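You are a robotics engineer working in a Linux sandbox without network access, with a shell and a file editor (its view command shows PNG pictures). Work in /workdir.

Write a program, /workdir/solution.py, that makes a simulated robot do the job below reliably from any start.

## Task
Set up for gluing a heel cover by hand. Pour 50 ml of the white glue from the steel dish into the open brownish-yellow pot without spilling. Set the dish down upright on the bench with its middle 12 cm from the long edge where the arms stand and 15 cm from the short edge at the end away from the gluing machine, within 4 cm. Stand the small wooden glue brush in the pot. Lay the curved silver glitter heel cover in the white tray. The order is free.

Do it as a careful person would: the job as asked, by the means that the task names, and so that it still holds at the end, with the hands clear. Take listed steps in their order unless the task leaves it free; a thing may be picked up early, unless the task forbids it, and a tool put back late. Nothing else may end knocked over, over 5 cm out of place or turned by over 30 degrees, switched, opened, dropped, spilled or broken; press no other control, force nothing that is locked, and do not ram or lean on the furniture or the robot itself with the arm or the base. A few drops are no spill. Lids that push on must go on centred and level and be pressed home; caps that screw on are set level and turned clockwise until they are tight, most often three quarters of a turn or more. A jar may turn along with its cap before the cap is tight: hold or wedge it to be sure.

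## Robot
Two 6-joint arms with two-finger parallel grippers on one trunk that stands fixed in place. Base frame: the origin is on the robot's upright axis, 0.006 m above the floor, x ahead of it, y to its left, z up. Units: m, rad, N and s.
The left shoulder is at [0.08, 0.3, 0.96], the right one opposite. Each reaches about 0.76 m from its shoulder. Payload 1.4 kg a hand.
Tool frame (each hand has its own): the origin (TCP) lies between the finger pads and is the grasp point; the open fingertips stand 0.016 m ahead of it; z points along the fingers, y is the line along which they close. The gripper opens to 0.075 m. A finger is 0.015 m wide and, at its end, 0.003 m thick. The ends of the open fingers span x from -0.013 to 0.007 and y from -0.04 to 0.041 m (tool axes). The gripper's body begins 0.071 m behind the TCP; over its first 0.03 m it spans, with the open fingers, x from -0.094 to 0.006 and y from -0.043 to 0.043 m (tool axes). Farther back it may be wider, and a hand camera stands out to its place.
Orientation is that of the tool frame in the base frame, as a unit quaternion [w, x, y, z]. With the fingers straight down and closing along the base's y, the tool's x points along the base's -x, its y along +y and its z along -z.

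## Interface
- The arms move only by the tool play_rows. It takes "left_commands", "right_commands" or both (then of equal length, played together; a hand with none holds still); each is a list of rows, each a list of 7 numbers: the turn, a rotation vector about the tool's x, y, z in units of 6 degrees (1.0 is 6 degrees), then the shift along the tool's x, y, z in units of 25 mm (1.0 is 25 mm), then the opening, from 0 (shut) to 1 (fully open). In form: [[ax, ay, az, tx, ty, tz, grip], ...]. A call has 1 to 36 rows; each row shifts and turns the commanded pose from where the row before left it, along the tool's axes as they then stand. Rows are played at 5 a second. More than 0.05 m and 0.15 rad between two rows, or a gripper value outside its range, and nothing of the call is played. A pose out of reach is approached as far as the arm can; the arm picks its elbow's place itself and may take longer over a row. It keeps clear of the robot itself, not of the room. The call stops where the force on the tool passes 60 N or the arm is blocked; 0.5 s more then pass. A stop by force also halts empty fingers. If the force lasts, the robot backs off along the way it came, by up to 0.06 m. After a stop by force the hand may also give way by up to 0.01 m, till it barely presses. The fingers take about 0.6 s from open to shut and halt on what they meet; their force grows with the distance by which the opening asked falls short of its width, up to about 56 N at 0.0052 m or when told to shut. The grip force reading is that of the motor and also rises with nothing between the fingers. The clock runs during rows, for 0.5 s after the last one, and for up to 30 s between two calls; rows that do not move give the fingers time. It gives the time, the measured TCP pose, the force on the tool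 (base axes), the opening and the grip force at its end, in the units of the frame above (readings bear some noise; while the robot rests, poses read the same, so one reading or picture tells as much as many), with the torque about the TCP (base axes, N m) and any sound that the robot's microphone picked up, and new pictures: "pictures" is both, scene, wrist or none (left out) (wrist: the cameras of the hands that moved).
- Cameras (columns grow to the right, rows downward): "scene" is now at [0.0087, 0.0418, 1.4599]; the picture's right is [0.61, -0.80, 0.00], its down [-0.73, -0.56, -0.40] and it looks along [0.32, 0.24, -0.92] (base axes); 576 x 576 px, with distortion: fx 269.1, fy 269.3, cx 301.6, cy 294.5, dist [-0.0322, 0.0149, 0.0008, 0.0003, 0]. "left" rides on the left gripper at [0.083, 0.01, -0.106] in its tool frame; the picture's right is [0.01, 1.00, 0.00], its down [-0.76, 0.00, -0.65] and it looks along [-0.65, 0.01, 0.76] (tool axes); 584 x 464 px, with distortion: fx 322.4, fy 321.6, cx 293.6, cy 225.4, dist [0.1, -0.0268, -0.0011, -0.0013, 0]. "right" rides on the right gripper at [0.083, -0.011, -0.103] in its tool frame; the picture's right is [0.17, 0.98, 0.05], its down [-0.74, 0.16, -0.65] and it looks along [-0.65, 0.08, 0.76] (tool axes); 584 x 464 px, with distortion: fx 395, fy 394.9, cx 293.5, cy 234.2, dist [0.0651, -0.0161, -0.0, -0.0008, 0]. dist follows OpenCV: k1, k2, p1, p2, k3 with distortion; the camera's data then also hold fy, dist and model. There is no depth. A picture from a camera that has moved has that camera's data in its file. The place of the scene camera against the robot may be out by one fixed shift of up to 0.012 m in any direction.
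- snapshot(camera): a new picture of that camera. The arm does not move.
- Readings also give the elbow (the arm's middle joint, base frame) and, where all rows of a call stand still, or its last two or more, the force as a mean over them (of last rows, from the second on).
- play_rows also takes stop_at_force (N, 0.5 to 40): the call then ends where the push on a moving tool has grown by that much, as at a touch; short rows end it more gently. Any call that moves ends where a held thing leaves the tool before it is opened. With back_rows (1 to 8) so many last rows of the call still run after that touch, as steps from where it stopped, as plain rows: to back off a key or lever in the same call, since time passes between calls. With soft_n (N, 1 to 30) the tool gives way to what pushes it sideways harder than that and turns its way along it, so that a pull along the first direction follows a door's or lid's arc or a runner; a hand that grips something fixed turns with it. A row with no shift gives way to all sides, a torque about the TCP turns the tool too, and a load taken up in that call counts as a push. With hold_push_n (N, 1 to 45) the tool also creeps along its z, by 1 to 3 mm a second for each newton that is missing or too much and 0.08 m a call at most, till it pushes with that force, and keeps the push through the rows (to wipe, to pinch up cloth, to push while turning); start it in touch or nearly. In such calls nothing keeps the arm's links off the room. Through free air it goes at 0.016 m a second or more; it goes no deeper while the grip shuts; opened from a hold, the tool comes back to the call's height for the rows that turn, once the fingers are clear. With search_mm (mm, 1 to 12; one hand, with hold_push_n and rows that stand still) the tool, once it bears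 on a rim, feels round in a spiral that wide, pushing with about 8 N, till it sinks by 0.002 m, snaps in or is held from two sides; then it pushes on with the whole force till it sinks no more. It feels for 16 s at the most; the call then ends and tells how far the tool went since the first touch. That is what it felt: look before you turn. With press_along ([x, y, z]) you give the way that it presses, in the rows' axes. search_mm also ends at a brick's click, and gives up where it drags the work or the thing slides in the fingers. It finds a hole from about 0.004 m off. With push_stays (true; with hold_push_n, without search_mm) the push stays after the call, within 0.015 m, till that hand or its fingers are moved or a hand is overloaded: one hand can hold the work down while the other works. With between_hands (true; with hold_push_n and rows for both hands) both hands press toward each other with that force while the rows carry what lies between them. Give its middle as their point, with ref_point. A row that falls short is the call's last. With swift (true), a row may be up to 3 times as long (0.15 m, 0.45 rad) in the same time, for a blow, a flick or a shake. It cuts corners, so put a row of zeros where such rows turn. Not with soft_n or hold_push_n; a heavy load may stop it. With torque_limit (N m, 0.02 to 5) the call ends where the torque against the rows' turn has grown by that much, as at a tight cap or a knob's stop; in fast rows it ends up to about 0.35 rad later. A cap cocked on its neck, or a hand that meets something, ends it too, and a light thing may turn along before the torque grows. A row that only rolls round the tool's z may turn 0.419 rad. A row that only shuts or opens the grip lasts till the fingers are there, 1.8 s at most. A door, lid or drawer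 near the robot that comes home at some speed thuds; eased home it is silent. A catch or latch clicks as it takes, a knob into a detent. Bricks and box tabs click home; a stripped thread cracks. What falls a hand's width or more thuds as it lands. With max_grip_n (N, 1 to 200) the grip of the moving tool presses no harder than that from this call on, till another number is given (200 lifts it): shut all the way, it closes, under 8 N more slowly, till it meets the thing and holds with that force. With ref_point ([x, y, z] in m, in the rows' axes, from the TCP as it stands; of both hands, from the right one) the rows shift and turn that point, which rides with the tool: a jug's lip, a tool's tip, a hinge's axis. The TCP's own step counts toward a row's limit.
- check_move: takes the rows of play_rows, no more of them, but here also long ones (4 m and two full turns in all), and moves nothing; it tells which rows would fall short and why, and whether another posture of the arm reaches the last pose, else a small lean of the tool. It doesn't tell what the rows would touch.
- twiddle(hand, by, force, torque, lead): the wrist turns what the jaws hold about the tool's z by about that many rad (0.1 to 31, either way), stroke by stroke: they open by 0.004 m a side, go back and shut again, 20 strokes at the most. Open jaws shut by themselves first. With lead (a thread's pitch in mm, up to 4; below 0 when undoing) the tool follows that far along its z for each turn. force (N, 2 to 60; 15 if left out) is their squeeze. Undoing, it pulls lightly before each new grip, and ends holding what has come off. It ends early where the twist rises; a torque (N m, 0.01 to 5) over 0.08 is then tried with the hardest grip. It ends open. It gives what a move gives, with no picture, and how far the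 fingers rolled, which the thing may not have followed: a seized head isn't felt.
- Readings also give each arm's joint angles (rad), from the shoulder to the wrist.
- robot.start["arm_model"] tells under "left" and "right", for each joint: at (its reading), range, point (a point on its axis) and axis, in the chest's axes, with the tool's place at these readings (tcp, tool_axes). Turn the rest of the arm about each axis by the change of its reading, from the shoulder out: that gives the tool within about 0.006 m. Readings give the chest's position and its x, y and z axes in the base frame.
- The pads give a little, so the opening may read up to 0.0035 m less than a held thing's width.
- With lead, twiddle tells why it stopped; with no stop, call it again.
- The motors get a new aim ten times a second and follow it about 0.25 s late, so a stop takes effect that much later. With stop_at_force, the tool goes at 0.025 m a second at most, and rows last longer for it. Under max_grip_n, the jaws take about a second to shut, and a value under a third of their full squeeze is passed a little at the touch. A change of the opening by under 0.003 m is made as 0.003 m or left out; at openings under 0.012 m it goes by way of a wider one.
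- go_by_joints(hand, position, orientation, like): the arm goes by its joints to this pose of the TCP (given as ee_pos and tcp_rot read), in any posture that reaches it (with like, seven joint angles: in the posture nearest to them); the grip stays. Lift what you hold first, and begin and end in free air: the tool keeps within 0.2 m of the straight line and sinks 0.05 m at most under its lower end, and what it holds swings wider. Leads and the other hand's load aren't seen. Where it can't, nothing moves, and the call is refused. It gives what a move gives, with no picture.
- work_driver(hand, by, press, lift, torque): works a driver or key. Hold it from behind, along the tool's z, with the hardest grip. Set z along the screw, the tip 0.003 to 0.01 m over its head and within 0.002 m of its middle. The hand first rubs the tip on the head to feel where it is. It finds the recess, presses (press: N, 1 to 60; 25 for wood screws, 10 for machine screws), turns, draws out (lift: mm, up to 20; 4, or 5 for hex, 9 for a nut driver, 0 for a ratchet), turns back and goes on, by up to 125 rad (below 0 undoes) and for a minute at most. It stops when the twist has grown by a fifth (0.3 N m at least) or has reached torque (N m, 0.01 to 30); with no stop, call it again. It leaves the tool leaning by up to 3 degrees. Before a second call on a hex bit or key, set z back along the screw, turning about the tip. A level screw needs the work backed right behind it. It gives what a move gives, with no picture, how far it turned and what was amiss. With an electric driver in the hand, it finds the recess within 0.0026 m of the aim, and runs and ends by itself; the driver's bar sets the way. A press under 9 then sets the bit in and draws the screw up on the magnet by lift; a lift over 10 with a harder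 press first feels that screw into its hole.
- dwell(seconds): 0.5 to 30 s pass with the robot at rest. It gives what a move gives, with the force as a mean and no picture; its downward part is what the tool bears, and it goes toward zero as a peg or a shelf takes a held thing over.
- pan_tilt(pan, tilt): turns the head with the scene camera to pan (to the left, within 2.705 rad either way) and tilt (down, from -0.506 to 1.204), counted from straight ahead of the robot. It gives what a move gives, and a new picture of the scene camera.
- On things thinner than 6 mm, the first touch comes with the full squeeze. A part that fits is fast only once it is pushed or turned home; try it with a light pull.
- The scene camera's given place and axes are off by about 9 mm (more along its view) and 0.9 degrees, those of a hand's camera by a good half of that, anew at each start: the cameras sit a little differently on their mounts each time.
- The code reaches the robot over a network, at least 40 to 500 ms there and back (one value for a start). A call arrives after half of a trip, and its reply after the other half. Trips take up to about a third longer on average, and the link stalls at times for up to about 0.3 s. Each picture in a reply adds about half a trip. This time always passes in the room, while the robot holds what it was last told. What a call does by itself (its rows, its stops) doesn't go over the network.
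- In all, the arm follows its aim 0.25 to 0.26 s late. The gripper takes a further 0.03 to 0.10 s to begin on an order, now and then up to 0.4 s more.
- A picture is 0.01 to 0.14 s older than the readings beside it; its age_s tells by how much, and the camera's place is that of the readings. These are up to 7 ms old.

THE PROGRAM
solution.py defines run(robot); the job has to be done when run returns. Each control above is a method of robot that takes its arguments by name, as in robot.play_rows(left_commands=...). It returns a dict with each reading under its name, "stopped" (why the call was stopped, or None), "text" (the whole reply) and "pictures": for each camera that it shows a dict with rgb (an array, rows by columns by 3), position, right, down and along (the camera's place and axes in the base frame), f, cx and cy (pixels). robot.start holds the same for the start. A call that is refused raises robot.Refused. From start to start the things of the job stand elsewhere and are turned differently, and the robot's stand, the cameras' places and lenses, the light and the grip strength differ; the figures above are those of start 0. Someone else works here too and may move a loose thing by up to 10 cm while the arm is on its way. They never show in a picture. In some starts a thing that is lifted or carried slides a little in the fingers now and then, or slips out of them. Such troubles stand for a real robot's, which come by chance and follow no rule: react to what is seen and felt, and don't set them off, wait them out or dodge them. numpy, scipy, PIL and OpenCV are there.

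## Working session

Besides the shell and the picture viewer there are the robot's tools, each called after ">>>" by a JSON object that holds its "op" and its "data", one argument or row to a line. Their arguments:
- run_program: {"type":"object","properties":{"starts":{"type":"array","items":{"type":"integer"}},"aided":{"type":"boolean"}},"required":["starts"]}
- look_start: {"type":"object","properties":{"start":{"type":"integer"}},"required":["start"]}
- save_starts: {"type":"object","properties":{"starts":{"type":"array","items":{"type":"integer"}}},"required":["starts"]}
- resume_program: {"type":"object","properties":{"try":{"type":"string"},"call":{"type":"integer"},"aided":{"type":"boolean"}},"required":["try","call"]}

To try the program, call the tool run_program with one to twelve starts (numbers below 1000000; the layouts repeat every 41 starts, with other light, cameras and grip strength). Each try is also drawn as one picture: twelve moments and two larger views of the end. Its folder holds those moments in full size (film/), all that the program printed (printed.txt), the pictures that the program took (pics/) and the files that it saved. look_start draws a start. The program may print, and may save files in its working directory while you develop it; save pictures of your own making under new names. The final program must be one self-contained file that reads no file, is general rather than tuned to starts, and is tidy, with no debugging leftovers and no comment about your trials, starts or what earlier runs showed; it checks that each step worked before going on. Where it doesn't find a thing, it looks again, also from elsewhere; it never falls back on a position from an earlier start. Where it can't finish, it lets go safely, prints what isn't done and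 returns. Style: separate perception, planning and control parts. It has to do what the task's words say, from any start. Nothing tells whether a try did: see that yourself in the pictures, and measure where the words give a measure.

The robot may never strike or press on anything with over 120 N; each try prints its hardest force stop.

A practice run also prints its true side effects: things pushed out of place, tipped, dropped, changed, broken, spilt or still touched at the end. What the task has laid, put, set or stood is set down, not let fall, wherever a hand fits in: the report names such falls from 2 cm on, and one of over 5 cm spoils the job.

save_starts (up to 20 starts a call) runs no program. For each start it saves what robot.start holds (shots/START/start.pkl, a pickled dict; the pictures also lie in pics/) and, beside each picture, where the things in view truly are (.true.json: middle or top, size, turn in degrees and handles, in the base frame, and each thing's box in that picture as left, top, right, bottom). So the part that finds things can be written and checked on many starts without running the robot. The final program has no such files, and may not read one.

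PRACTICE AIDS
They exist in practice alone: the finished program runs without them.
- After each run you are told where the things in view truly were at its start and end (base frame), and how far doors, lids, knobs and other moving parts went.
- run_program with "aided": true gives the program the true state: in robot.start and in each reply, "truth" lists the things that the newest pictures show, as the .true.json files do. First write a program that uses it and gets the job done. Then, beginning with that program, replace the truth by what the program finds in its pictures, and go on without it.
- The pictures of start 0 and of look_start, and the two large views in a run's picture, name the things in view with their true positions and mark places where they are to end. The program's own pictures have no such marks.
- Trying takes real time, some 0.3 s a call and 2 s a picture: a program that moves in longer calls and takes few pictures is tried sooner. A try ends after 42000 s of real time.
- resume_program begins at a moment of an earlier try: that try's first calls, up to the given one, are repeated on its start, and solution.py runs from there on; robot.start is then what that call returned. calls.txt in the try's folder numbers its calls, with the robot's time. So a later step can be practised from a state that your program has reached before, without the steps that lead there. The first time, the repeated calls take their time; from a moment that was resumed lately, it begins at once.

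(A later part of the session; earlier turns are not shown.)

View /workdir/tmp/a.png

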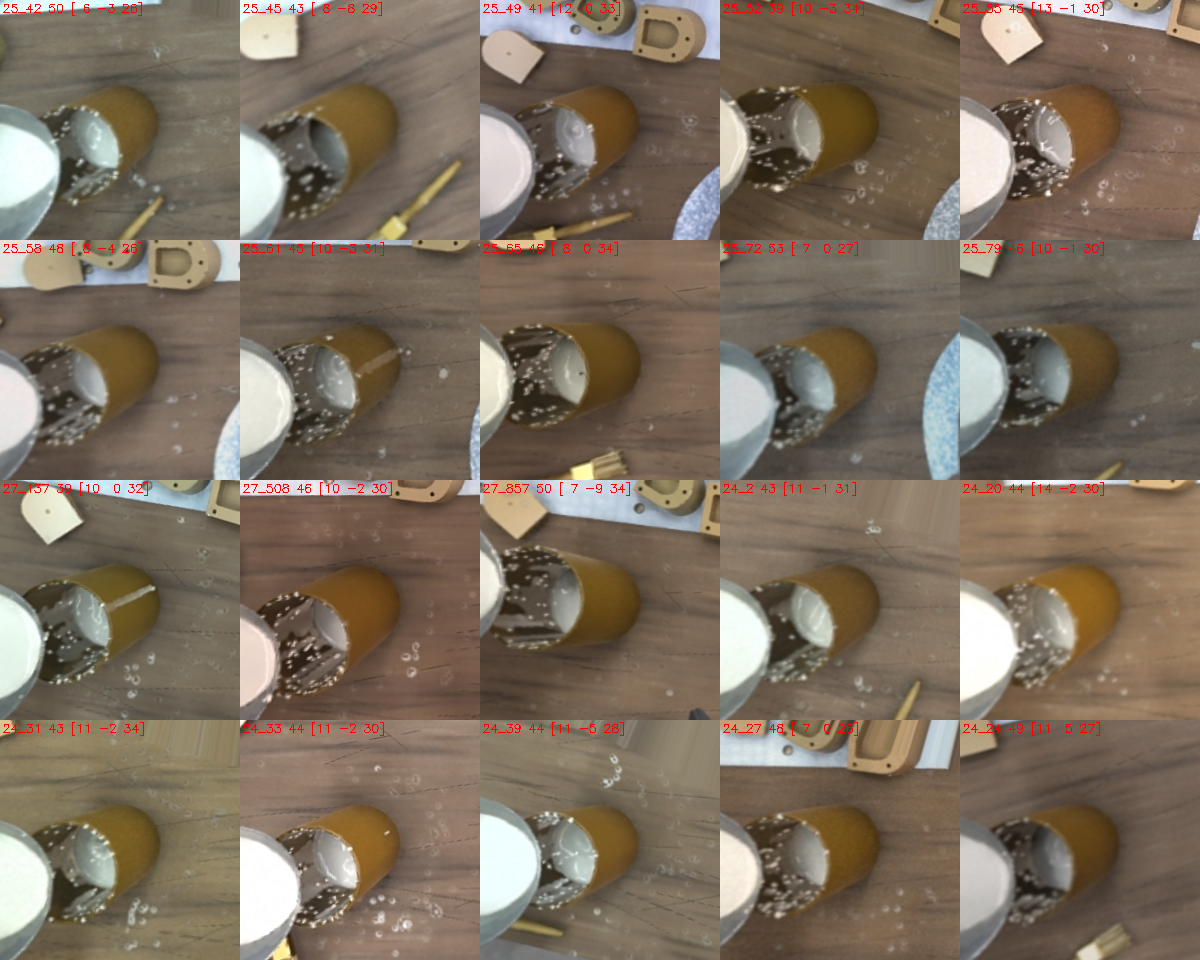

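```bash
cd /workdir && wc -l src/*.py && cat src/00_head.py && cat src/60_plans.py
```

```text
   150 src/00_head.py
   141 src/10_view.py
   304 src/20_vessel.py
   260 src/30_flat.py
   143 src/40_kin.py
   139 src/50_room.py
   340 src/60_plans.py
   188 src/70_arm.py
   217 src/80_scene.py
   441 src/90_job.py
  2323 total
"""Sets up a bench for gluing a heel cover.

The nearer hand lays the cover in the tray.  The right hand pours 50 ml of glue
from the dish into the pot, with the left hand's camera watching, sets the dish
down by the bench's corner and stands the brush in the pot.  The head camera
finds things roughly, the hand cameras measure them.

Parts: geometry, perception, planning, control, and the job that joins them.
"""
import copy
import itertools
import math
from collections import namedtuple
from contextlib import suppress
from math import radians

import cv2
import numpy as np
from scipy.optimize import brentq, least_squares, minimize
from scipy.spatial.transform import Rotation

# What the task asks for (ml, m).
POUR_ML = 50.0
POUR_SHORT = 4.0        # more is poured if it falls shorter
GOAL_FROM_FRONT = 0.12
GOAL_FROM_END = 0.15

# Nominal shapes (m); their common scale is measured.
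Shape = namedtuple("Shape", "name top foot height wall depth")
DISH = Shape("dish", top=0.0512, foot=0.0385, height=0.0415, wall=0.001, depth=0.039)
POT = Shape("pot", top=0.0365, foot=0.0335, height=0.0860, wall=0.002, depth=0.082)
GLUE_HEAD = 0.0028      # how high glue stands over a lip without running
GLUE_CREEP = 0.0013     # how far it climbs a slope that it wets
TRAY_SIZE = np.array([0.170, 0.100, 0.030])
BRUSH_LENGTH = 0.115
BRUSH_RADIUS = 0.005
BENCH_HEIGHT = 0.75     # a first guess only
STRIP_WIDTH = 0.267     # bare wood between the bench's front edge and the mat

FULL_OPENING = 0.075
TRUNK = np.array([(-0.1, -0.415, 0.795), (0.16, 0.415, 0.858)])      # the plate that bears the arms


class Trouble(Exception):
    """A step could not be done as planned."""


class PastMending(Trouble):
    """Another try wouldn't help."""


class Moved(Trouble):
    """A thing is no longer where the plan has it."""


# =============================================================================
# Geometry
# =============================================================================
UP = np.array([0.0, 0.0, 1.0])
FLAT = np.array([1.0, 1.0, 0.0])
FINGERS_DOWN = np.diag([-1.0, 1.0, -1.0])


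def unit(v):
    return np.asarray(v, float) / np.linalg.norm(v, axis=-1, keepdims=True)


def turn(vector):
    """Rotation matrix of a rotation vector."""
    return cv2.Rodrigues(np.asarray(vector, float))[0]


def turn_vector(matrix):
    return Rotation.from_matrix(matrix).as_rotvec()


def turn_x(angle):
    return turn([angle, 0, 0])


def turn_y(angle):
    return turn([0, angle, 0])


def turn_z(angle):
    return turn([0, 0, angle])


def angle_between(a, b):
    return math.atan2(np.linalg.norm(np.cross(a, b)), np.dot(a, b))


def turn_onto(a, b):
    """The least rotation that takes direction a to direction b."""
    axis = np.cross(a, b)
    return turn(axis / max(np.linalg.norm(axis), 1e-12) * angle_between(a, b))


def heading(angle):
    return np.array([math.cos(angle), math.sin(angle), 0.0])


def bearing(v):
    return math.atan2(v[1], v[0])


def apart(a, b):
    """Horizontal distance."""
    return math.hypot(a[0] - b[0], a[1] - b[1])


def box_distance(points, box):
    beyond = np.maximum(box[0] - points, points - box[1])
    return np.linalg.norm(np.maximum(beyond, 0), axis=-1) + np.minimum(beyond.max(-1), 0)


class Pose(namedtuple("Pose", "p R")):
    """A place and a set of axes."""

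    def __matmul__(self, other):
        return Pose(self.p + self.R @ other.p, self.R @ other.R)

    def inverse(self):
        return Pose(-self.R.T @ self.p, self.R.T)

    def to_world(self, points):
        return np.asarray(points, float) @ self.R.T + self.p

    def to_local(self, points):
        return (np.asarray(points, float) - self.p) @ self.R

    def shifted(self, by):
        return Pose(self.p + by, self.R)

    def raised(self, by):
        return Pose(self.p + UP * by, self.R)

    def turned(self, rotation, about):
        return Pose(about + rotation @ (self.p - about), rotation @ self.R)

    def toward(self, other, share):
        return Pose(self.p + (other.p - self.p) * share,
                    self.R @ turn(turn_vector(self.R.T @ other.R) * share))

    def gap(self, other):
        """Distance and angle to another pose."""
        cosine = (np.trace(self.R.T @ other.R) - 1) / 2
        return np.linalg.norm(other.p - self.p), math.acos(min(1.0, max(-1.0, cosine)))


# ---- grasps and placings ----------------------------------------------------
def reaches(model, *poses):
    return all(model.slack(pose) > 0.07 for pose in poses)


def tightness(gap, ample):
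    """A cost that grows as a clearance shrinks below an ample one."""
    return max(0.0, 1 - gap / ample) ** 2


def lifted(model, room, pose, height, load=None):
    """The pose raised, and drawn toward the shoulder or off the trunk as far as need be, or None."""
    inward = -heading(model.outward(pose.p))
    for nearer, ahead in ((0, 0), (0.15, 0), (0.3, 0), (0, 0.3), (0.3, 0.3), (0, 0.6), (0.5, 0.5)):
        option = pose.shifted((UP + inward * nearer + heading(0) * ahead) * height)
        if reaches(model, option) and (load is None or free_gap(model, room, option, 0.01, load) > 0) \
                and all(room.clearance(model.balls(pose.toward(option, share), 0.01)) > 0.006 for share in (0.5, 1)):
            return option
    return None


def cost_of(option):
    """An option is None if it is impossible, else a tuple that begins with its cost."""
    return option[0] if option else math.inf


def ranked(options):
    """The possible options, cheapest first."""
    return sorted((option for option in options if cost_of(option) < math.inf), key=cost_of)


def cheapest(options):
    return next(iter(ranked(options)), None)


# The cover is pinched up into a fold, with both fingertips pressing on it.
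FOLD_OPENING = 0.060
FOLD_PRESS = 0.026      # how far the command goes beyond the touch
FOLD_LIFT = 0.11
FOLD_POINT = np.array([0.002, 0.0, TIP_AHEAD])
FOLD_LOAD = np.array([(0.0, side * 0.03, 0.055, 0.025) for side in (-1, 1)])

CoverPlan = namedtuple("CoverPlan", "cost grasp flip pitch")


def fold_pose(cover, flip, pitch, lean=0.0):
    axes = cover.R @ turn_z(flip + math.pi / 2) @ turn_x(lean) @ turn_y(-pitch) @ FINGERS_DOWN
    return Pose(cover.to_world([0, -0.003, 0]) - axes @ FOLD_POINT, axes)


def laying_opening(tool):
    """How far the fingers open in the tray: the less, the more the lower one would dig in."""
    return FOLD_OPENING * (1.07 - 1.1 * abs(tool.R[2, 1]))


def plan_laying(model, room, tray, flip, pitch):
    """The cost and tool pose for laying the held cover along the tray, or None."""
    options = []
    off_trunk = heading(0) + UP
    changes = itertools.product((0, -0.15, 0.15), np.arange(-3, 4) * 0.17, np.arange(-4, 5) * 0.12, (0, 0.007, 0.014))
    for cost, (skew, more, lean, dodge) in sorted((np.abs(c) @ [2, 1.2, 2.5, 45], c) for c in changes):
        if cost > cost_of(cheapest(options)):
            break
        for end in (0, math.pi):
            cover = tray @ Pose(UP * (0.004 - TRAY_SIZE[2]) * room.bench.scale, turn_z(end + skew))
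            tool = fold_pose(cover.shifted(cover.R[:, 1] * 0.01 + off_trunk * dodge), flip, pitch + more, lean)
            if reaches(model, tool.raised(0.05), tool.raised(-0.015)):
                gap = room.clearance(model.balls(tool, laying_opening(tool)))
                if gap > 0.002 and lifted(model, room, tool, FOLD_LIFT, FOLD_LOAD):
                    options.append((cost + 3 * tightness(gap, 0.015), tool))
    return cheapest(options)


def plan_cover(model, room, cover, tray):
    """How an arm best takes the cover to the tray, or None."""
    options = []
    for pitch, flip in itertools.product((0, 0.17, -0.17, 0.34, -0.34, 0.51, -0.51), (0, math.pi)):
        grasp = fold_pose(cover, flip, pitch)
        gap = room.clearance(model.balls(grasp, FOLD_OPENING))
        cost = 1.5 * abs(pitch) + 3 * tightness(gap, 0.015) + tightness(model.slack(grasp), 0.3)
        if gap < 0.002 or cost > cost_of(cheapest(options)):
            continue
        if reaches(model, grasp.raised(-FOLD_PRESS - 0.015), grasp, grasp.raised(0.045)) \
                and lifted(model, room, grasp, FOLD_LIFT):
            laying = plan_laying(model, room, tray, flip, pitch)
            if laying:
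                options.append(CoverPlan(cost + laying[0], grasp, flip, pitch))
    return cheapest(options)


# The brush is taken near its handle's end, if it can be with the fingers slanted toward its head.
BRUSH_OPENING = 0.026
BRUSH_LIFT = 0.07
BRUSH_OVER_RIM = 0.025
REGRASP_COST = 1.0

BrushPlan = namedtuple("BrushPlan", "cost grasp stopover")      # with a stopover it is laid down and taken anew


def brush_load(in_hand, scale):
    return as_balls(in_hand.to_world(np.outer([-0.4, 0, 0.22, 0.42], [BRUSH_LENGTH * scale, 0, 0])), 0.011)


def brush_hold(scale, flip, slant, from_end):
    """The tool's pose in the frame of the brush."""
    axes = turn_y(-slant) @ turn_z(flip) @ FINGERS_DOWN
    tips = [from_end - BRUSH_LENGTH * scale / 2, 0, -BRUSH_RADIUS]
    return Pose(tips - axes @ [0.001 - 0.006 * axes[2, 0], 0, TIP_AHEAD], axes)


def plan_standing(model, room, pot, in_hand):
    """The cost and tool pose for standing the held brush in the pot, or None."""
    options = []
    floor = pot.centre - UP * POT.depth * pot.scale
    slants = [(0.0, 0.0)] + list(itertools.product((0.15, 0.28), np.arange(8) * math.pi / 4))
    for drop, (slant, side), spin in itertools.product((0.002, 0.009), slants, np.arange(18) * math.pi / 9):
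        cost = 40 * drop + abs(slant - 0.15)
        if cost > cost_of(cheapest(options)):
            continue
        axes = turn(heading(side) * slant) @ turn_z(spin) @ turn_y(math.pi / 2)
        middle = floor + UP * (drop - axes[2, 0] * BRUSH_LENGTH * pot.scale / 2) - axes[:, 0] * FLAT * 0.02
        tool = Pose(middle, axes) @ in_hand.inverse()
        above = over_rim(tool, pot)
        if reaches(model, tool, above):
            gap = min(room.clearance(model.balls(pose, BRUSH_OPENING)) for pose in (tool, above))
            slack = min(map(model.slack, (tool, above)))
            if gap > 0.002:
                options.append((cost + 3 * tightness(gap, 0.014) + tightness(slack, 0.3), tool))
    return cheapest(options)


def over_rim(release, pot):
    return release.raised(pot.height + BRUSH_OVER_RIM)


def plan_glance(model, room, above, load):
    """A pose beside one over the pot, so that the fingers don't hide the pot."""
    ahead = unit(above.R[:, 2] * FLAT)
    poses = [above.shifted(turn_z(way) @ ahead * by) for way, by in ((2.0, 0.08), (-2.0, 0.08), (math.pi, 0.1))]
    return next((pose for pose in poses if reaches(model, pose) and free_gap(model, room, pose, 0.01, load) > 0.012),
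                above)


def cost_at_brush(model, room, tool):
    """What it costs to have the fingers round the lying brush; infinite if they can't be."""
    if not (reaches(model, tool.raised(0.04), tool.raised(-0.015)) and lifted(model, room, tool, BRUSH_LIFT)):
        return math.inf
    gap = min(room.clearance(model.balls(tool.raised(z), BRUSH_OPENING)) for z in (0, 0.04))
    return 3 * tightness(gap, 0.012) if gap > 0.002 else math.inf


def plan_stopover(model, room, brush, holds):
    """How to lay the brush where one of the holds, given with their costs, can be had, or None."""
    bench, grasps, best = room.bench, [], None
    for from_end, flip, slant, lean in itertools.product((0.05, 0.02), (0, math.pi), np.arange(-4, 5) * 0.2,
                                                         np.arange(-3, 4) * 0.13):
        grasp = brush @ Pose(np.zeros(3), turn_x(lean)) @ brush_hold(bench.scale, flip, slant, from_end)
        grasps.append((cost_at_brush(model, room, grasp) + 2 * abs(lean) + 0.3 * abs(slant), grasp))
    grasps = ranked(grasps)[:8]
    for x, y, way in itertools.product(np.arange(-0.6, -0.25, 0.05), (0.07, 0.11, 0.15), np.arange(-4, 5) * 0.4):
        spot = bench.frame.to_world([x, y, BRUSH_RADIUS])
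        laid = Pose(spot, turn_z(model.outward(spot) + way))
        if room.clearance(brush_load(laid.raised(0.026), bench.scale)) < 0.018:
            continue
        onward = min(cost + cost_at_brush(model, room, laid @ hold) for cost, hold in holds)
        for cost, grasp in grasps:
            cost += onward + apart(spot, brush.p) + REGRASP_COST
            if cost < cost_of(best):
                stopover = laid @ brush.inverse() @ grasp
                best = cheapest([best, BrushPlan(cost + cost_at_brush(model, room, stopover), grasp, stopover)])
    return best


def plan_brush(model, room, brush, pot):
    """How to take the brush to the pot, or None.  The room is without the brush."""
    holds, options = [], []
    for from_end, slant in itertools.product((0.024, 0.016), np.arange(-1, 5) * 0.2):
        hold = brush_hold(pot.scale, 0.0, slant, from_end)
        standing = plan_standing(model, room, pot, hold.inverse())
        if standing:
            holds.append((standing[0] + 0.5 * abs(slant - 0.6) + 100 * (0.024 - from_end), hold))
    for (cost, hold), lean in itertools.product(holds, np.arange(-2, 3) * 0.14):
        grasp = brush @ Pose(np.zeros(3), turn_x(lean)) @ hold
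        options.append(BrushPlan(cost + 2 * abs(lean) + cost_at_brush(model, room, grasp), grasp, None))
    if cost_of(cheapest(options)) > cost_of(cheapest(holds)) + REGRASP_COST:
        options.append(plan_stopover(model, room, brush, ranked(holds)[:4]))
    return cheapest(options)


# The dish is held by its wall, above the glue, and tipped over the far side of its rim.
WALL_OPENING = 0.028
LEAST_HOLD = 0.009      # of the fingertips under the rim
DISH_LIFT = 0.11
WALL_POINT = np.array([0.0, 0.0, 0.008])
LIP_BEYOND = 0.010      # the lip's place past the pot's middle, as glue runs back under it
POUR_GAP = 0.008        # between the dish's foot and the pot's rim
UNAIMED_RISE = 0.02     # so much higher it stays till it has been seen beside the pot

Pour = namedtuple("Pour", "cost lip bearing")    # the lip's way from the dish's middle, in tool axes


def tilt_keeping(dish, ml):
    """The tilt at which so much glue stays in the dish."""
    most = radians(72)
    if dish.capacity(most, GLUE_HEAD) > ml:
        return most
    return brentq(lambda tilt: dish.capacity(tilt, GLUE_HEAD) - ml, 0.0, most, xtol=1e-3)


def wall_grasp(dish, side, pitch, flip):
    slope = math.atan(dish.flare)
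    axes = turn_z(side) @ turn_y(slope) @ turn_z(flip + math.pi / 2) @ turn_y(-pitch) @ FINGERS_DOWN
    overlap = 0.008 * math.cos(pitch) + 0.007 * abs(math.sin(pitch))
    depth = np.clip(dish.level * dish.scale - 0.002, 0.011, 0.025) - overlap
    return Pose(dish.wall(side, depth / dish.scale) - axes @ WALL_POINT, axes)


def hold_depth(in_hand):
    """How far the fingertips reach under the held dish's rim."""
    return max((in_hand.p - [x, 0, TIP_AHEAD]) @ in_hand.axis for x in ArmModel.FINGER[0, 1:3])


def backed_off(grasp, by):
    """A pose on the way along which the fingers come onto the dish's wall."""
    return grasp.shifted(unit(UP - grasp.R[:, 1] * grasp.R[2, 1] - grasp.R[:, 2] * 0.7) * by)


def pour_pose(in_hand, pour, pot, tilt):
    """The tool pose that holds the dish at a tilt with its lip over the pot."""
    across = unit(np.cross(in_hand.axis, pour.lip))
    out = np.cross(across, in_hand.axis)
    lip = Pose(in_hand.centre + out * in_hand.radius, np.c_[out, across, in_hand.axis])
    under = max(in_hand.height * (math.cos(tilt) - in_hand.flare * math.sin(tilt)), 0.008)
    place = pot.centre + heading(pour.bearing) * LIP_BEYOND + UP * (under + POUR_GAP)
    return Pose(place, turn_z(pour.bearing) @ turn_y(tilt)) @ lip.inverse()


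def plan_pour(model, room, in_hand, pot, tilt, eye):
    """Over which side of the dish and in which direction to pour, in sight of an eye, or None."""
    options = []
    opposite = unit(in_hand.centre - WALL_POINT)
    ring = np.arange(8) * math.pi / 4
    for aside, toward in itertools.product(np.arange(-4, 5) * 0.3, np.arange(24) * math.pi / 12):
        pour = Pour(0.0, turn(in_hand.axis * aside) @ opposite, toward)
        poses = [pour_pose(in_hand, pour, pot, angle) for angle in np.linspace(tilt + 0.12, 0, 4)]
        slack = min(map(model.slack, poses + [poses[-1].raised(UNAIMED_RISE + 0.025)]))
        if slack < 0.09:
            continue
        bodies = [model.balls(pose, 0.0) for pose in poses]
        gap = min(map(room.clearance, bodies))
        if gap > 0.008:
            seen = 0.0
            for pose, body in zip(poses[:3], bodies):
                dish = in_hand.carried(pose)
                both = np.vstack([body, as_balls(dish.wall(ring, 0.02, 0.02), 0.024)])
                seen += share_in_sight(eye, pot.wall(ring, 0.0), both) + 0.4 * share_in_sight(eye, dish.hull(), body)
            averted = max(angle_between(poses[1].R @ in_hand.axis, eye - pot.p) - radians(55), 0)
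            options.append(pour._replace(cost=0.25 * abs(aside) + 4.2 - seen + 10 * averted
                                         + 2 * tightness(gap, 0.035) + 2 * tightness(slack, 0.4)))
    return cheapest(options)


def level_carry(model, room, in_hand, start, end):
    """Tool poses that take the dish, level and high over the bench, to above a pose."""
    first, last = (model.kinematics.angles(model.as_read(pose)) for pose in (start, end))
    if first is None or last is None:
        raise Trouble("a pose is out of reach")
    ends = np.array([pose.to_world(in_hand.centre) for pose in (start, end)])
    ends[:, 2] = np.maximum(ends[:, 2], room.bench.z + in_hand.height + DISH_LIFT)
    poses = []
    for angles, centre in zip(np.linspace(first, last, 16), np.linspace(*ends, 16)):
        axes = model.as_true(model.kinematics.tool(angles)).R
        axes = turn_onto(axes @ in_hand.axis, UP) @ axes
        pose = Pose(centre - axes @ in_hand.centre, axes)
        nearer = (pose.shifted(-heading(model.outward(pose.p)) * by) for by in np.arange(0, 0.12, 0.005))
        poses.append(next((option for option in nearer if reaches(model, option)), None))
        if poses[-1] is None or room.clearance(model.balls(poses[-1], 0.0)) < 0:
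            raise Trouble("no clear way for the dish")
    return poses


def plan_set_down(model, room, in_hand, tool, spot):
    """The cost and tool pose for standing the held dish at a spot or close by, or None."""
    options = []
    level = turn_onto(tool.R @ in_hand.axis, UP) @ tool.R
    shifts = [np.zeros(3)] + [heading(a * math.pi / 4) * by for a in range(8) for by in (0.01, 0.02)]
    for shift in shifts:
        centre = spot + shift + UP * in_hand.height
        rim = in_hand.but(centre=centre, axis=UP).wall(np.arange(12)[:, None] * math.pi / 6, [0, 0.028])
        free = room.clearance(as_balls(rim.reshape(-1, 3), 0.0))
        cost = 60 * np.linalg.norm(shift) + 3 * tightness(free, 0.011)
        if free < 0.002 or cost > cost_of(cheapest(options)):
            continue
        for lean, spin in itertools.product((0, 0.06, 0.12), np.arange(-6, 7) * 0.25):
            if cost + 20 * lean > cost_of(cheapest(options)):
                break
            axes = turn(np.cross(heading(model.outward(spot)), UP) * lean) @ turn_z(spin) @ level
            pose = Pose(centre + UP * lean * DISH.foot - axes @ in_hand.centre, axes)
            if reaches(model, pose.raised(-0.012), pose.raised(0.03), backed_off(pose, 0.04)) \
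                    and lifted(model, room, pose, DISH_LIFT):
                gap = room.clearance(model.balls(pose, WALL_OPENING))
                if gap > 0.004:
                    options.append((cost + 20 * lean + 0.1 * abs(spin) + 2 * tightness(gap, 0.02)
                                    + tightness(model.slack(pose), 0.3), pose))
    return cheapest(options)


def cost_at_dish(model, room, grasp):
    """What it costs to have the fingers on the dish's wall; infinite if they can't be."""
    if not (reaches(model, grasp, backed_off(grasp, 0.08)) and lifted(model, room, grasp, DISH_LIFT)):
        return math.inf
    gap = min(room.clearance(model.balls(backed_off(grasp, by), WALL_OPENING)) for by in (0, 0.04, 0.08))
    return 2 * tightness(gap, 0.025) + tightness(model.slack(grasp), 0.3) if gap > 0.005 else math.inf


def plan_dish(model, room, dish, plan_use=None):
    """The cost and pose of a grasp for setting the dish down at its goal, or None.  The room is without it.

    `plan_use` plans a use of the dish as it sits in the hand.  That comes first, even if it takes a second grasp.
    """
    options = []
    for pitch, flip in itertools.product(np.arange(7) * 0.17, (0, math.pi)):
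        grasps = [wall_grasp(dish, side, pitch, flip) for side in np.arange(24) * math.pi / 12]
        grasps = ranked((0.8 * pitch + cost_at_dish(model, room, grasp), grasp) for grasp in grasps)[:4]
        if not grasps:
            continue
        in_hand = dish.carried(grasps[0][1].inverse())
        use = cost_of(plan_use(in_hand)) if plan_use else 0.0
        for cost, grasp in grasps:
            if cost + use < cost_of(cheapest(options)):
                down = cost_of(plan_set_down(model, room, in_hand, grasp, room.bench.goal))
                options.append((cost + use + min(down, 4 * REGRASP_COST if plan_use else math.inf), grasp))
    return cheapest(options)


def plan_watch(model, room, pot):
    """A pose from which a hand's camera shows the pot and the air above it."""
    return plan_look(model, room, pot.centre + UP * 0.03, 0.105, 0.41, slope=radians(36), veer=-0.6)
```

```bash
cd /workdir && cat src/70_arm.py
```

```text
# =============================================================================
# Control
# =============================================================================
ROW_TIME, ROW_TURN, ROW_SHIFT, MOST_ROWS = 0.2, radians(6), 0.025, 36
BEARING_LAG = 0.012     # friction alone doesn't hold a hand so far above its command
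BEARING_FORCE = 13.0    # nor does it add so much to the force


class Link:
    """The robot's controls, with the latest readings kept."""

    def __init__(self, robot):
        self.robot, self.readings = robot, dict(robot.start)

    def call(self, control, **arguments):
        try:
            reply = getattr(self.robot, control)(**arguments)
        except self.robot.Refused as refusal:
            raise Trouble(f"the robot refused {control}: {refusal}") from refusal
        self.readings.update(reply)
        return reply


def paced(poses, speed, spin):
    """One pose a row along a path, easing in and out of the given top speeds."""
    gaps = [a.gap(b) for a, b in zip(poses, poses[1:])]
    times = np.r_[0, np.cumsum([max(distance / speed, angle / spin, 1e-6) for distance, angle in gaps])]
    count = math.ceil(times[-1] / ROW_TIME + 1.0)
    pace = np.minimum(np.minimum(np.arange(count), np.arange(count)[::-1]) * 0.5 + 0.5, 1.0)
    places = np.interp(np.cumsum(pace) / pace.sum() * times[-1], times, np.arange(len(poses)))
    legs = np.minimum(places.astype(int), len(poses) - 2)
    return [poses[leg].toward(poses[leg + 1], place - leg) for leg, place in zip(legs, places)]


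class Arm:
    """Moves one arm through true poses and reads its sensors."""

    def __init__(self, link, side):
        self.link, self.side = link, side
        start = link.readings
        self.aim = self.read_pose           # the commanded pose
        self.trim = np.zeros(3)             # added to commands, against friction and sag
        self.grip = self.opening            # the commanded opening
        self.load = NO_LOAD                 # balls (tool axes) round what hangs from the fingers
        camera = View(start["pictures"].get(side) or link.call("snapshot", camera=side)["pictures"][side])
        camera.pose = self.aim.inverse() @ camera.pose
        self.model = ArmModel(Kinematics(start["arm_model"][side], np.array(start["chest position"])), camera)
        self.camera_shifts = []

    def reading(self, name):
        return self.link.readings[f"{self.side}_{name}"]

    @property
    def read_pose(self):
        return Pose(np.array(self.reading("ee_pos"), float),
                    Rotation.from_quat(np.roll(self.reading("tcp_rot"), -1)).as_matrix())

    @property
    def pose(self):
        return self.model.as_true(self.read_pose)

    @property
    def goal(self):
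        """The true pose that was last asked for."""
        return self.model.as_true(self.aim).shifted(-self.trim)

    @property
    def lag(self):
        """How far the hand stays above the commanded pose."""
        return self.read_pose.p[2] - self.aim.p[2]

    @property
    def opening(self):
        return self.reading("grip_width")

    @property
    def holds(self):
        """Whether the fingers are shut on something."""
        return self.grip == 0 and self.opening > 0.0012

    @property
    def balls(self):
        return self.model.balls(self.pose, self.opening)

    def play(self, aims):
        """Send one row for each commanded pose."""
        for first in range(0, len(aims), MOST_ROWS):
            rows = []
            for aim in aims[first:first + MOST_ROWS]:
                step, self.aim = self.aim.inverse() @ aim, aim
                rows.append(np.r_[turn_vector(step.R) / ROW_TURN, step.p / ROW_SHIFT,
                                  np.clip(self.grip / FULL_OPENING, 0, 1)].tolist())
            reply = self.link.call("play_rows", **{f"{self.side}_commands": rows})
            if reply["stopped"] or "out of reach" in reply["text"]:
                self.model.berth += 0.008 * ("robot's body" in reply["text"])
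                self.stay()
                raise Trouble(f"the {self.side} arm stopped: {reply['stopped'] or 'out of reach'}")

    def stay(self):
        """Make the present pose the commanded one."""
        self.aim, self.trim = self.read_pose, np.zeros(3)
        with suppress(Trouble):
            self.link.call("go_by_joints", hand=self.side, position=self.reading("ee_pos"),
                           orientation=self.reading("tcp_rot"), like=self.reading("joint angles"))

    def follow(self, *paths, speed=0.1, spin=0.5, wait=0.0):
        """Go along paths (each a pose or a list of poses), slowing down between them."""
        paths = [[path] if isinstance(path, Pose) else path for path in paths]
        for share in (0.7, 0.5, 0.0):
            if min(self.model.slack(pose.shifted(self.trim)) for path in paths for pose in path) < 0.02:
                self.trim = self.trim * share
        aims = [self.aim]
        for path in paths:
            aims += paced([aims[-1]] + [self.model.as_read(pose.shifted(self.trim)) for pose in path], speed, spin)
        if min(map(self.model.kinematics.slack, aims[1:])) < min(self.model.kinematics.slack(self.aim), 0):
            raise Trouble(f"a move is out of the {self.side} arm's reach")
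        self.play(aims[1:] + aims[-1:] * round(wait / ROW_TIME))

    def travel(self, room, goal):
        """Go to a pose through free air."""
        route = plan_route(self.model, room, self.goal, goal, max(self.opening, self.grip), self.load)
        self.trim = np.zeros(3)
        self.follow(route, speed=0.22, spin=0.7)

    def settle(self, within=0.002):
        """Take up what friction and sag have left of the way to the goal."""
        goal = self.goal
        for _ in range(3):
            miss = goal.p - self.pose.p
            trims = [self.trim + share * miss for share in (0.85, 0.4)]
            trims = [t for t in trims if np.linalg.norm(t) < 0.045 and self.model.slack(goal.shifted(t)) > 0.02]
            if np.linalg.norm(miss) < within or not trims:
                return
            self.trim = trims[0]
            self.follow(goal, speed=0.05)

    def allow_for(self, lag):
        """Have later moves make up for so much lag."""
        self.trim = self.trim * FLAT - UP * lag

    def touch_down(self, pose, beyond):
        """Sink to a pose, and at most so far beyond it; return whether the hand has come to bear on something."""
        self.follow(pose.raised(0.016), speed=0.05)
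        self.settle()
        free = self.reading("ft_force")[2]
        while self.pose.p[2] > pose.p[2] - beyond:
            height = self.pose.p[2]
            step = np.clip(BEARING_LAG + 0.002 - self.lag, 0.005, min(0.012, height - pose.p[2] + beyond + 0.005))
            self.follow(self.goal.raised(-step), speed=0.025)
            held_up = self.lag > BEARING_LAG and height - self.pose.p[2] < 0.3 * step
            if held_up or self.reading("ft_force")[2] > free + BEARING_FORCE:
                self.trim = np.zeros(3)
                self.follow(Pose(self.pose.p - UP * 0.004, pose.R))
                return True
        return False

    def press_evenly(self, depth):
        """Press down, and lean sideways till both fingertips bear alike."""
        self.follow(self.goal.raised(-depth), speed=0.04)
        moments = []
        while len(moments) < 12 and (len(moments) < 3 or abs(np.mean(moments[-3:])) > 0.07):
            moments.append(self.pose.R[:, 0] @ self.reading("moment"))
            lean = turn(self.pose.R[:, 0] * np.clip(0.045 * moments[-1], -0.018, 0.018))
            self.follow(self.goal.turned(lean, self.goal.to_world(FOLD_POINT)))

    def set_grip(self, opening, step=FULL_OPENING):
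        """Open or shut the fingers, in steps if it has to be gentle."""
        count = max(1, math.ceil(abs(opening - self.grip) / step))
        for self.grip in np.linspace(self.grip, opening, count + 1)[1:]:
            self.play([self.aim])
        self.play([self.aim])

    def look(self, calibrate=False):
        """A view from the hand's camera, at its true pose and with the hand masked."""
        view = View(self.link.call("snapshot", camera=self.side)["pictures"][self.side])
        view.pose = self.pose @ self.model.mount
        if calibrate and self.opening > 0.045 and len(self.camera_shifts) < 5:
            shift = camera_offset(view, self.pose, self.opening)
            if shift is not None:
                self.camera_shifts.append(shift)
                self.model.camera_shift = np.median(self.camera_shifts, axis=0)
        view.pose = self.model.camera(self.pose)
        for hull in self.model.hand_hulls(self.opening):
            view.hide(self.pose.to_world(hull))
        view.hide_balls(carried_balls(self.pose, self.load))
        return view
```

```bash
cd /workdir && cat src/90_job.py
```

```text
def required(plan, what):
    if plan is None:
        raise Trouble(f"no way to {what}")
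    return plan


class Step:
    """A part of the job.  `do` begins by looking, so that it can be tried again after any mishap."""

    words = ""
    tries = 6

    def __init__(self, work):
        self.work, self.arm = work, work.hand

    def do(self):
        raise NotImplementedError

    def put_back(self):
        raise NotImplementedError

    def attempt(self):
        """Do the step, and return what kept it from being done, if anything did."""
        for _ in range(self.tries):
            try:
                return self.do()
            except Exception as error:      # whatever went wrong, the hand has to be freed safely
                trouble = error
                self.recover()
            if self.arm.holds or isinstance(trouble, PastMending):
                break
        return trouble

    def recover(self):
        """Put down what the hand still holds, and take it clear."""
        for _ in range(2):
            with suppress(Exception):
                if self.arm.holds:
                    self.put_back()
                self.arm.load = NO_LOAD
                self.withdraw()

    def withdraw(self):
        arm = self.arm
        rise = self.work.bench.z + 0.12 - arm.goal.p[2]
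        if rise > 0.01:
            arm.follow(lifted(arm.model, self.work.room(arm, BRUSH), arm.goal, rise) or arm.goal.raised(0.03))


class LookRound(Step):
    words = "finding the bench, the dish and the pot"
    tries = 3

    def do(self):
        with suppress(Trouble):     # what is missing is looked for again when it is needed
            self.work.survey(THINGS)
        self.work.calibrate()

    def recover(self):
        """The hands are empty and clear of the bench."""


class LayCover(Step):
    words = "laying the heel cover in the tray"
    origin = None       # where the cover was last taken up, and a pose above that
    empty_share = 0.0   # how much of the tray looked like the cover before that was first taken up

    def do(self):
        work = self.work
        arm = self.arm = self.choose_arm()
        if self.lies_in_tray():
            return
        work.inspect(arm, COVER)
        plan = required(self.plan(arm), "take the cover to the tray")
        self.pick_up(plan)
        self.let_down(*self.bring_over_tray(plan))
        if not self.lies_in_tray():
            raise Trouble("the cover doesn't show in the tray")

    def plan(self, arm):
        work = self.work
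        cover, tray = work.locate(COVER), work.locate(TRAY)
        return plan_cover(arm.model, work.room(arm, partner_rests=True), cover, tray)

    def choose_arm(self):
        work = self.work
        plans = {arm: self.plan(arm) for arm in (work.hand, work.other)}
        best = cheapest([plan and (plan.cost + 0.3 * (arm is not self.arm), arm) for arm, plan in plans.items()])
        arm = best[1] if best else self.arm
        if arm is work.other and not arm.model.offset.any():
            work.watch_pot()
        work.rest(work.partner(arm))
        return arm

    def lies_in_tray(self):
        view = self.work.inspect(self.arm, TRAY)
        share = cover_share(view, self.work.places[TRAY], self.work.bench.scale)
        if self.origin is None:
            self.empty_share = share
        return share > self.empty_share + 0.08

    def pick_up(self, plan):
        work, arm = self.work, self.arm
        arm.grip = FOLD_OPENING
        arm.travel(work.room(arm), plan.grasp.raised(0.045))
        above = lifted(arm.model, work.room(arm), plan.grasp, FOLD_LIFT)
        grasp = work.land_at(arm, COVER, plan.grasp)
        self.origin = grasp, above
        arm.press_evenly(FOLD_PRESS)
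        arm.set_grip(0.0, step=0.01)
        arm.follow(grasp.raised(0.02), above, speed=0.08)
        if not arm.holds:
            raise Trouble("the cover slides away under the fingers")
        arm.load = FOLD_LOAD

    def bring_over_tray(self, plan):
        """Hold the cover over the tray; return the pose for letting go and one clear above it."""
        work, arm = self.work, self.arm
        confirmed = False
        for _ in range(4):
            tray, room = work.places[TRAY], work.room(arm)
            release = required(plan_laying(arm.model, room, tray, plan.flip, plan.pitch), "reach into the tray")[1]
            above = lifted(arm.model, room, release, FOLD_LIFT, FOLD_LOAD)
            arm.travel(room, above)
            try:
                return work.home_in(arm, TRAY, release, lambda pose: pose.shifted(0.7 * (above.p - release.p))), above
            except Moved:
                if confirmed:       # the cover merely hides too much of it
                    work.places[TRAY] = tray
                    return release, above
            arm.follow(above)
            work.inspect(arm, TRAY)
            confirmed = apart(tray.p, work.places[TRAY].p) < 0.015
        raise Trouble("the tray keeps moving")

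    def let_down(self, release, above):
        arm = self.arm
        if not arm.holds:
            raise Trouble("the cover has slipped out of the fingers")
        arm.touch_down(release, 0.01)
        arm.follow(arm.goal.raised(0.006))
        arm.set_grip(laying_opening(release), step=0.022)
        arm.load = NO_LOAD
        arm.follow(above, speed=0.08)

    def put_back(self):
        self.withdraw()
        self.arm.travel(self.work.room(self.arm), self.origin[1])
        self.let_down(*self.origin)


class DishStep(Step):
    """What the steps with the dish have in common."""

    def room(self):
        return self.work.room(self.arm, DISH)

    def pick_up(self, plan_use=None):
        work, arm = self.work, self.arm
        grasp = required(plan_dish(arm.model, self.room(), work.places[DISH], plan_use), "handle the dish")[1]
        arm.grip = WALL_OPENING
        arm.travel(work.room(arm), backed_off(grasp, 0.07))
        grasp = work.home_in(arm, DISH, grasp,
                             lambda pose: backed_off(pose, 0.055), lambda pose: backed_off(pose, 0.03))
        arm.follow(grasp, speed=0.04)
        arm.settle(0.0015)
        self.in_hand = work.places[DISH].carried(arm.pose.inverse())
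        arm.set_grip(0.0, step=0.007)
        arm.follow(grasp.raised(0.025), speed=0.04)
        arm.settle(0.005)
        self.check_hold()

    def measure_hold(self):
        """See how the dish sits in the fingers."""
        tool = self.arm.pose
        if not self.arm.holds:
            raise Trouble("the dish is not in the hand")
        finder = VesselFinder(self.arm.look())
        dish = finder.find_held(self.in_hand.carried(tool), tool.to_world(WALL_POINT), tool.R[:, 1])
        self.in_hand = dish.carried(tool.inverse())

    def check_hold(self):
        self.measure_hold()
        if hold_depth(self.in_hand) < LEAST_HOLD:
            raise Trouble("the dish has slid in the fingers")

    def carry(self, end, check=None):
        """Lift the dish and take it level to a pose, with a check before it goes on its way."""
        path = level_carry(self.arm.model, self.room(), self.in_hand, self.arm.goal, end)
        self.arm.follow(path[0], speed=0.06, spin=0.35)
        if check:
            check()
        self.arm.follow(path[1:], end, speed=0.07, spin=0.35)

    def set_down(self, spot):
        work, arm = self.work, self.arm

        def release():
            return required(plan_set_down(arm.model, self.room(), self.in_hand, arm.goal, spot), "set the dish down")[1]

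        if apart(arm.goal.p, release().p) > 0.015:
            self.carry(release().raised(0.03))
        self.measure_hold()
        arm.touch_down(release(), 0.035)
        work.places[DISH] = self.in_hand.carried(arm.pose).but(axis=UP)
        arm.set_grip(WALL_OPENING, step=0.01)
        arm.follow(backed_off(arm.pose, 0.045), speed=0.05)
        self.withdraw()

    def put_back(self):
        here = self.in_hand.carried(self.arm.goal).p
        for spot in sorted((self.work.bench.goal, self.work.places[DISH].foot), key=lambda spot: apart(spot, here)):
            with suppress(Trouble):
                if self.arm.holds:
                    self.set_down(spot)


class PourGlue(DishStep):
    """The dish is its own measure: its tilt sets how much stays in it, its level tells how much has left."""

    words = "pouring 50 ml of glue into the pot"
    poured = 0.0        # ml in the pot
    total = None        # ml in the dish and the pot together
    tipped = False      # since the dish's level was last read

    def do(self):
        self.take_stock()
        if self.poured < POUR_ML - POUR_SHORT:
            self.pour_from(self.work.places[DISH], self.total - POUR_ML)
            self.take_stock()
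        if self.poured < POUR_ML - POUR_SHORT:
            raise Trouble(f"only about {self.poured:.0f} ml are in the pot")
        if self.poured > POUR_ML + 2 * POUR_SHORT:
            raise PastMending(f"about {self.poured:.0f} ml are in the pot")

    def take_stock(self):
        """Read the level in the standing dish."""
        self.work.rest(self.work.other)
        self.work.inspect(self.arm, DISH)
        content = self.work.places[DISH].content()
        if self.tipped:
            drop = self.total - content
            self.poured = drop + np.clip(self.poured - drop, -4, 4) / 2
        self.total, self.tipped = content + self.poured, False

    def pour_from(self, dish, keep):
        """Take up the dish, pour till so many ml are left in it, and set it down."""
        work, arm = self.work, self.arm
        work.watch_pot()
        eye, most = work.other.model.camera(work.other.pose).p, tilt_keeping(dish, keep - 5)
        self.pot, self.tilt, self.tilt_error = work.places[POT], 0.0, 0.0

        def plan(in_hand):
            return plan_pour(arm.model, self.room(), in_hand, self.pot, most, eye)

        self.pick_up(plan)
        self.pour = required(plan(self.in_hand), "pour from the dish")
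        self.carry(pour_pose(self.in_hand, self.pour, self.pot, 0.0).raised(UNAIMED_RISE), self.check_hold)
        arm.settle()
        self.check_hold()
        try:
            self.line_up(max(tilt_keeping(dish, dish.content()) - radians(10), 0.0))
            self.meter(dish, keep)
        finally:
            if arm.holds:
                self.tip(0.0, spin=0.3, wait=2.0)
        self.set_down(work.bench.goal)

    def line_up(self, tilt):
        """Bring the lip over the pot, at a tilt at which nothing runs yet."""
        self.tip(tilt, spin=0.15, rise=UNAIMED_RISE)
        self.tipping_lag = self.arm.lag         # enough to let the dish sink onto the pot
        self.arm.settle()
        if not self.aim(reach=0.045, most=0.07):
            raise Trouble("the dish doesn't show beside the pot")
        self.tip(tilt, spin=0.15)
        self.arm.settle()
        self.aim(most=0.008)

    def meter(self, dish, keep):
        arm, missing, self.tipped = self.arm, POUR_ML - self.poured, True
        for spare in [ml for ml in (32, 18, 8) if ml < missing - 5] + [3, 0]:
            opening = arm.opening
            tilt = angle_between(arm.pose.R @ self.in_hand.axis, UP) + self.tilt_error
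            arm.allow_for(self.tipping_lag)
            self.tip(self.tilt + max(tilt_keeping(dish, keep + spare) - tilt, 0), spin=0.06, wait=1.0 if spare else 3.0)
            self.poured, self.tipping_lag = POUR_ML - spare, (self.tipping_lag + arm.lag) / 2
            if opening - arm.opening > 0.0006:
                self.check_hold()
            self.aim()

    def tip(self, tilt, spin, wait=0.0, rise=0.0):
        tilts, self.tilt = np.linspace(self.tilt, tilt, 10)[1:], tilt
        self.arm.follow([pour_pose(self.in_hand, self.pour, self.pot, angle).raised(rise) for angle in tilts],
                        speed=0.04, spin=spin, wait=wait)

    def aim(self, reach=0.02, most=0.002):
        """See the dish and the pot in one picture and mend the aim, by so much at most; return whether they show."""
        pot, dish = self.work.places[POT], self.in_hand.carried(self.arm.pose)
        expected = dish.shifted(pot.p - self.pot.p).but(level=None)
        view = self.work.check_pot(expected.hull(0.006))
        seen = VesselFinder(view).find_afar(expected, reach)
        if seen is None or seen.support < 0.65:
            return False
        miss = expected.p - seen.p
        self.pot = self.pot.shifted(miss * most / max(np.linalg.norm(miss), most))
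        tilt = self.tipped and read_tilt(view, seen, dish.axis)
        if tilt and tilt > radians(30):     # before that, the glue covers the whole floor
            self.tilt_error += 0.6 * (tilt - angle_between(dish.axis, UP) - self.tilt_error)
        return True


class PlaceDish(DishStep):
    words = "setting the dish down by the bench's corner"

    def do(self):
        self.work.rest(self.work.other)
        if not self.stands_at_goal():
            self.pick_up()
            self.set_down(self.work.bench.goal)
            if not self.stands_at_goal():
                raise Trouble("the dish stands too far from its place")

    def stands_at_goal(self):
        self.work.inspect(self.arm, DISH)
        return apart(self.work.places[DISH].p, self.work.bench.goal) < 0.03


class StandBrush(Step):
    words = "standing the brush in the pot"

    def do(self):
        work = self.work
        work.rest(work.other)
        before = self.look_into_pot()
        self.fetch()
        self.stand()
        work.rest(work.other)
        if changed_share(before, self.look_into_pot()) < 0.02:
            del work.places[BRUSH]
            raise Trouble("the brush doesn't show in the pot")

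    def look_into_pot(self):
        return VesselFinder(self.work.inspect(self.arm, POT)).opening(self.work.places[POT])

    def fetch(self):
        work, arm = self.work, self.arm
        for _ in range(3):
            work.inspect(arm, BRUSH)
            plan = required(plan_brush(arm.model, work.room(arm, BRUSH), work.places[BRUSH], work.places[POT]),
                            "take the brush to the pot")
            self.pick_up(plan.grasp)
            if plan.stopover is None:
                return
            self.lay_down(plan.stopover)
        raise Trouble("no hold on the brush lets it be stood up")

    def pick_up(self, planned):
        work, arm = self.work, self.arm
        arm.grip = BRUSH_OPENING
        arm.travel(work.room(arm), planned.raised(0.04))
        above = lifted(arm.model, work.room(arm, BRUSH), planned, BRUSH_LIFT)
        grasp = work.land_at(arm, BRUSH, planned)
        along = work.places[BRUSH].R[:, 0]      # across it, the fingers centre the brush themselves
        self.origin = grasp.shifted(along * (along @ (arm.pose.p - grasp.p)))
        self.in_hand = self.origin.inverse() @ work.places[BRUSH]
        arm.set_grip(0.0, step=0.013)
        if not 0.003 < arm.opening < 0.014:
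            arm.set_grip(BRUSH_OPENING)
            raise Trouble("the fingers missed the brush")
        del work.places[BRUSH]
        arm.load = brush_load(self.in_hand, work.bench.scale)
        arm.follow(above, speed=0.08)

    def lay_down(self, release):
        work, arm = self.work, self.arm
        arm.travel(work.room(arm), release.raised(0.04))
        arm.touch_down(release, 0.025)
        work.places[BRUSH], arm.load = arm.pose @ self.in_hand, NO_LOAD
        arm.set_grip(BRUSH_OPENING, step=0.013)
        self.withdraw()

    def bring_over_pot(self):
        """Hold the brush upright over the pot, as seen from just beside; return the pose for letting go."""
        work, arm = self.work, self.arm
        for _ in range(4):
            pot, room = work.places[POT], work.room(arm)
            release = required(plan_standing(arm.model, room, pot, self.in_hand), "stand the brush up")[1]
            arm.travel(room, plan_glance(arm.model, room, over_rim(release, pot), arm.load))
            arm.settle(0.003)
            if not work.sight(arm, POT):
                work.inspect(arm, POT)
            release = release.shifted(work.places[POT].p - pot.p)
            above = over_rim(release, pot)
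            if apart(pot.p, work.places[POT].p) < 0.015 and min(map(arm.model.slack, (release, above))) > 0.04:
                arm.travel(work.room(arm), above)
                return release
        raise Trouble("the brush can't be brought over the pot")

    def stand(self):
        work, arm = self.work, self.arm
        doubted = None
        for _ in range(3):
            release, pot = self.bring_over_pot(), work.places[POT]
            arm.settle(0.003)
            arm.follow(release.raised(0.03), speed=0.06)
            seen = VesselFinder(arm.look()).find(pot, 0.015)
            if seen and apart(seen.p, pot.p) < 0.015 or doubted and apart(doubted.p, pot.p) < 0.01:
                return self.let_go(release)
            doubted = pot
            arm.follow(over_rim(release, pot), speed=0.06)
        raise Trouble("the pot keeps moving")

    def let_go(self, release):
        arm = self.arm
        if not arm.holds:
            raise Trouble("the brush has slipped out of the fingers")
        arm.touch_down(release, 0.002)
        arm.set_grip(BRUSH_OPENING, step=0.009)
        arm.load = NO_LOAD
        arm.follow(release.shifted(UP * 0.025 - release.R[:, 2] * 0.04), speed=0.06)
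        self.work.places[BRUSH] = release @ self.in_hand

    def put_back(self):
        arm, pot = self.arm, self.work.places[POT]
        rise = pot.centre[2] + BRUSH_LENGTH - arm.goal.p[2]
        if rise > 0 and apart(arm.goal.p, pot.p) < 0.06:
            arm.follow(arm.goal.raised(rise), speed=0.05)
        self.lay_down(self.origin)


def run(robot):
    work = Workplace(robot)
    lost = LookRound(work).attempt()
    for step in (LayCover(work), PourGlue(work), PlaceDish(work), StandBrush(work)):
        trouble = lost or ("a hand is not free" if work.hand.holds or work.other.holds else step.attempt())
        print(f"Not done: {step.words}: {trouble}." if trouble else f"Done: {step.words}.")
    for arm in (work.other, work.hand):
        with suppress(Trouble):
            if not arm.holds:
                work.rest(arm)
```

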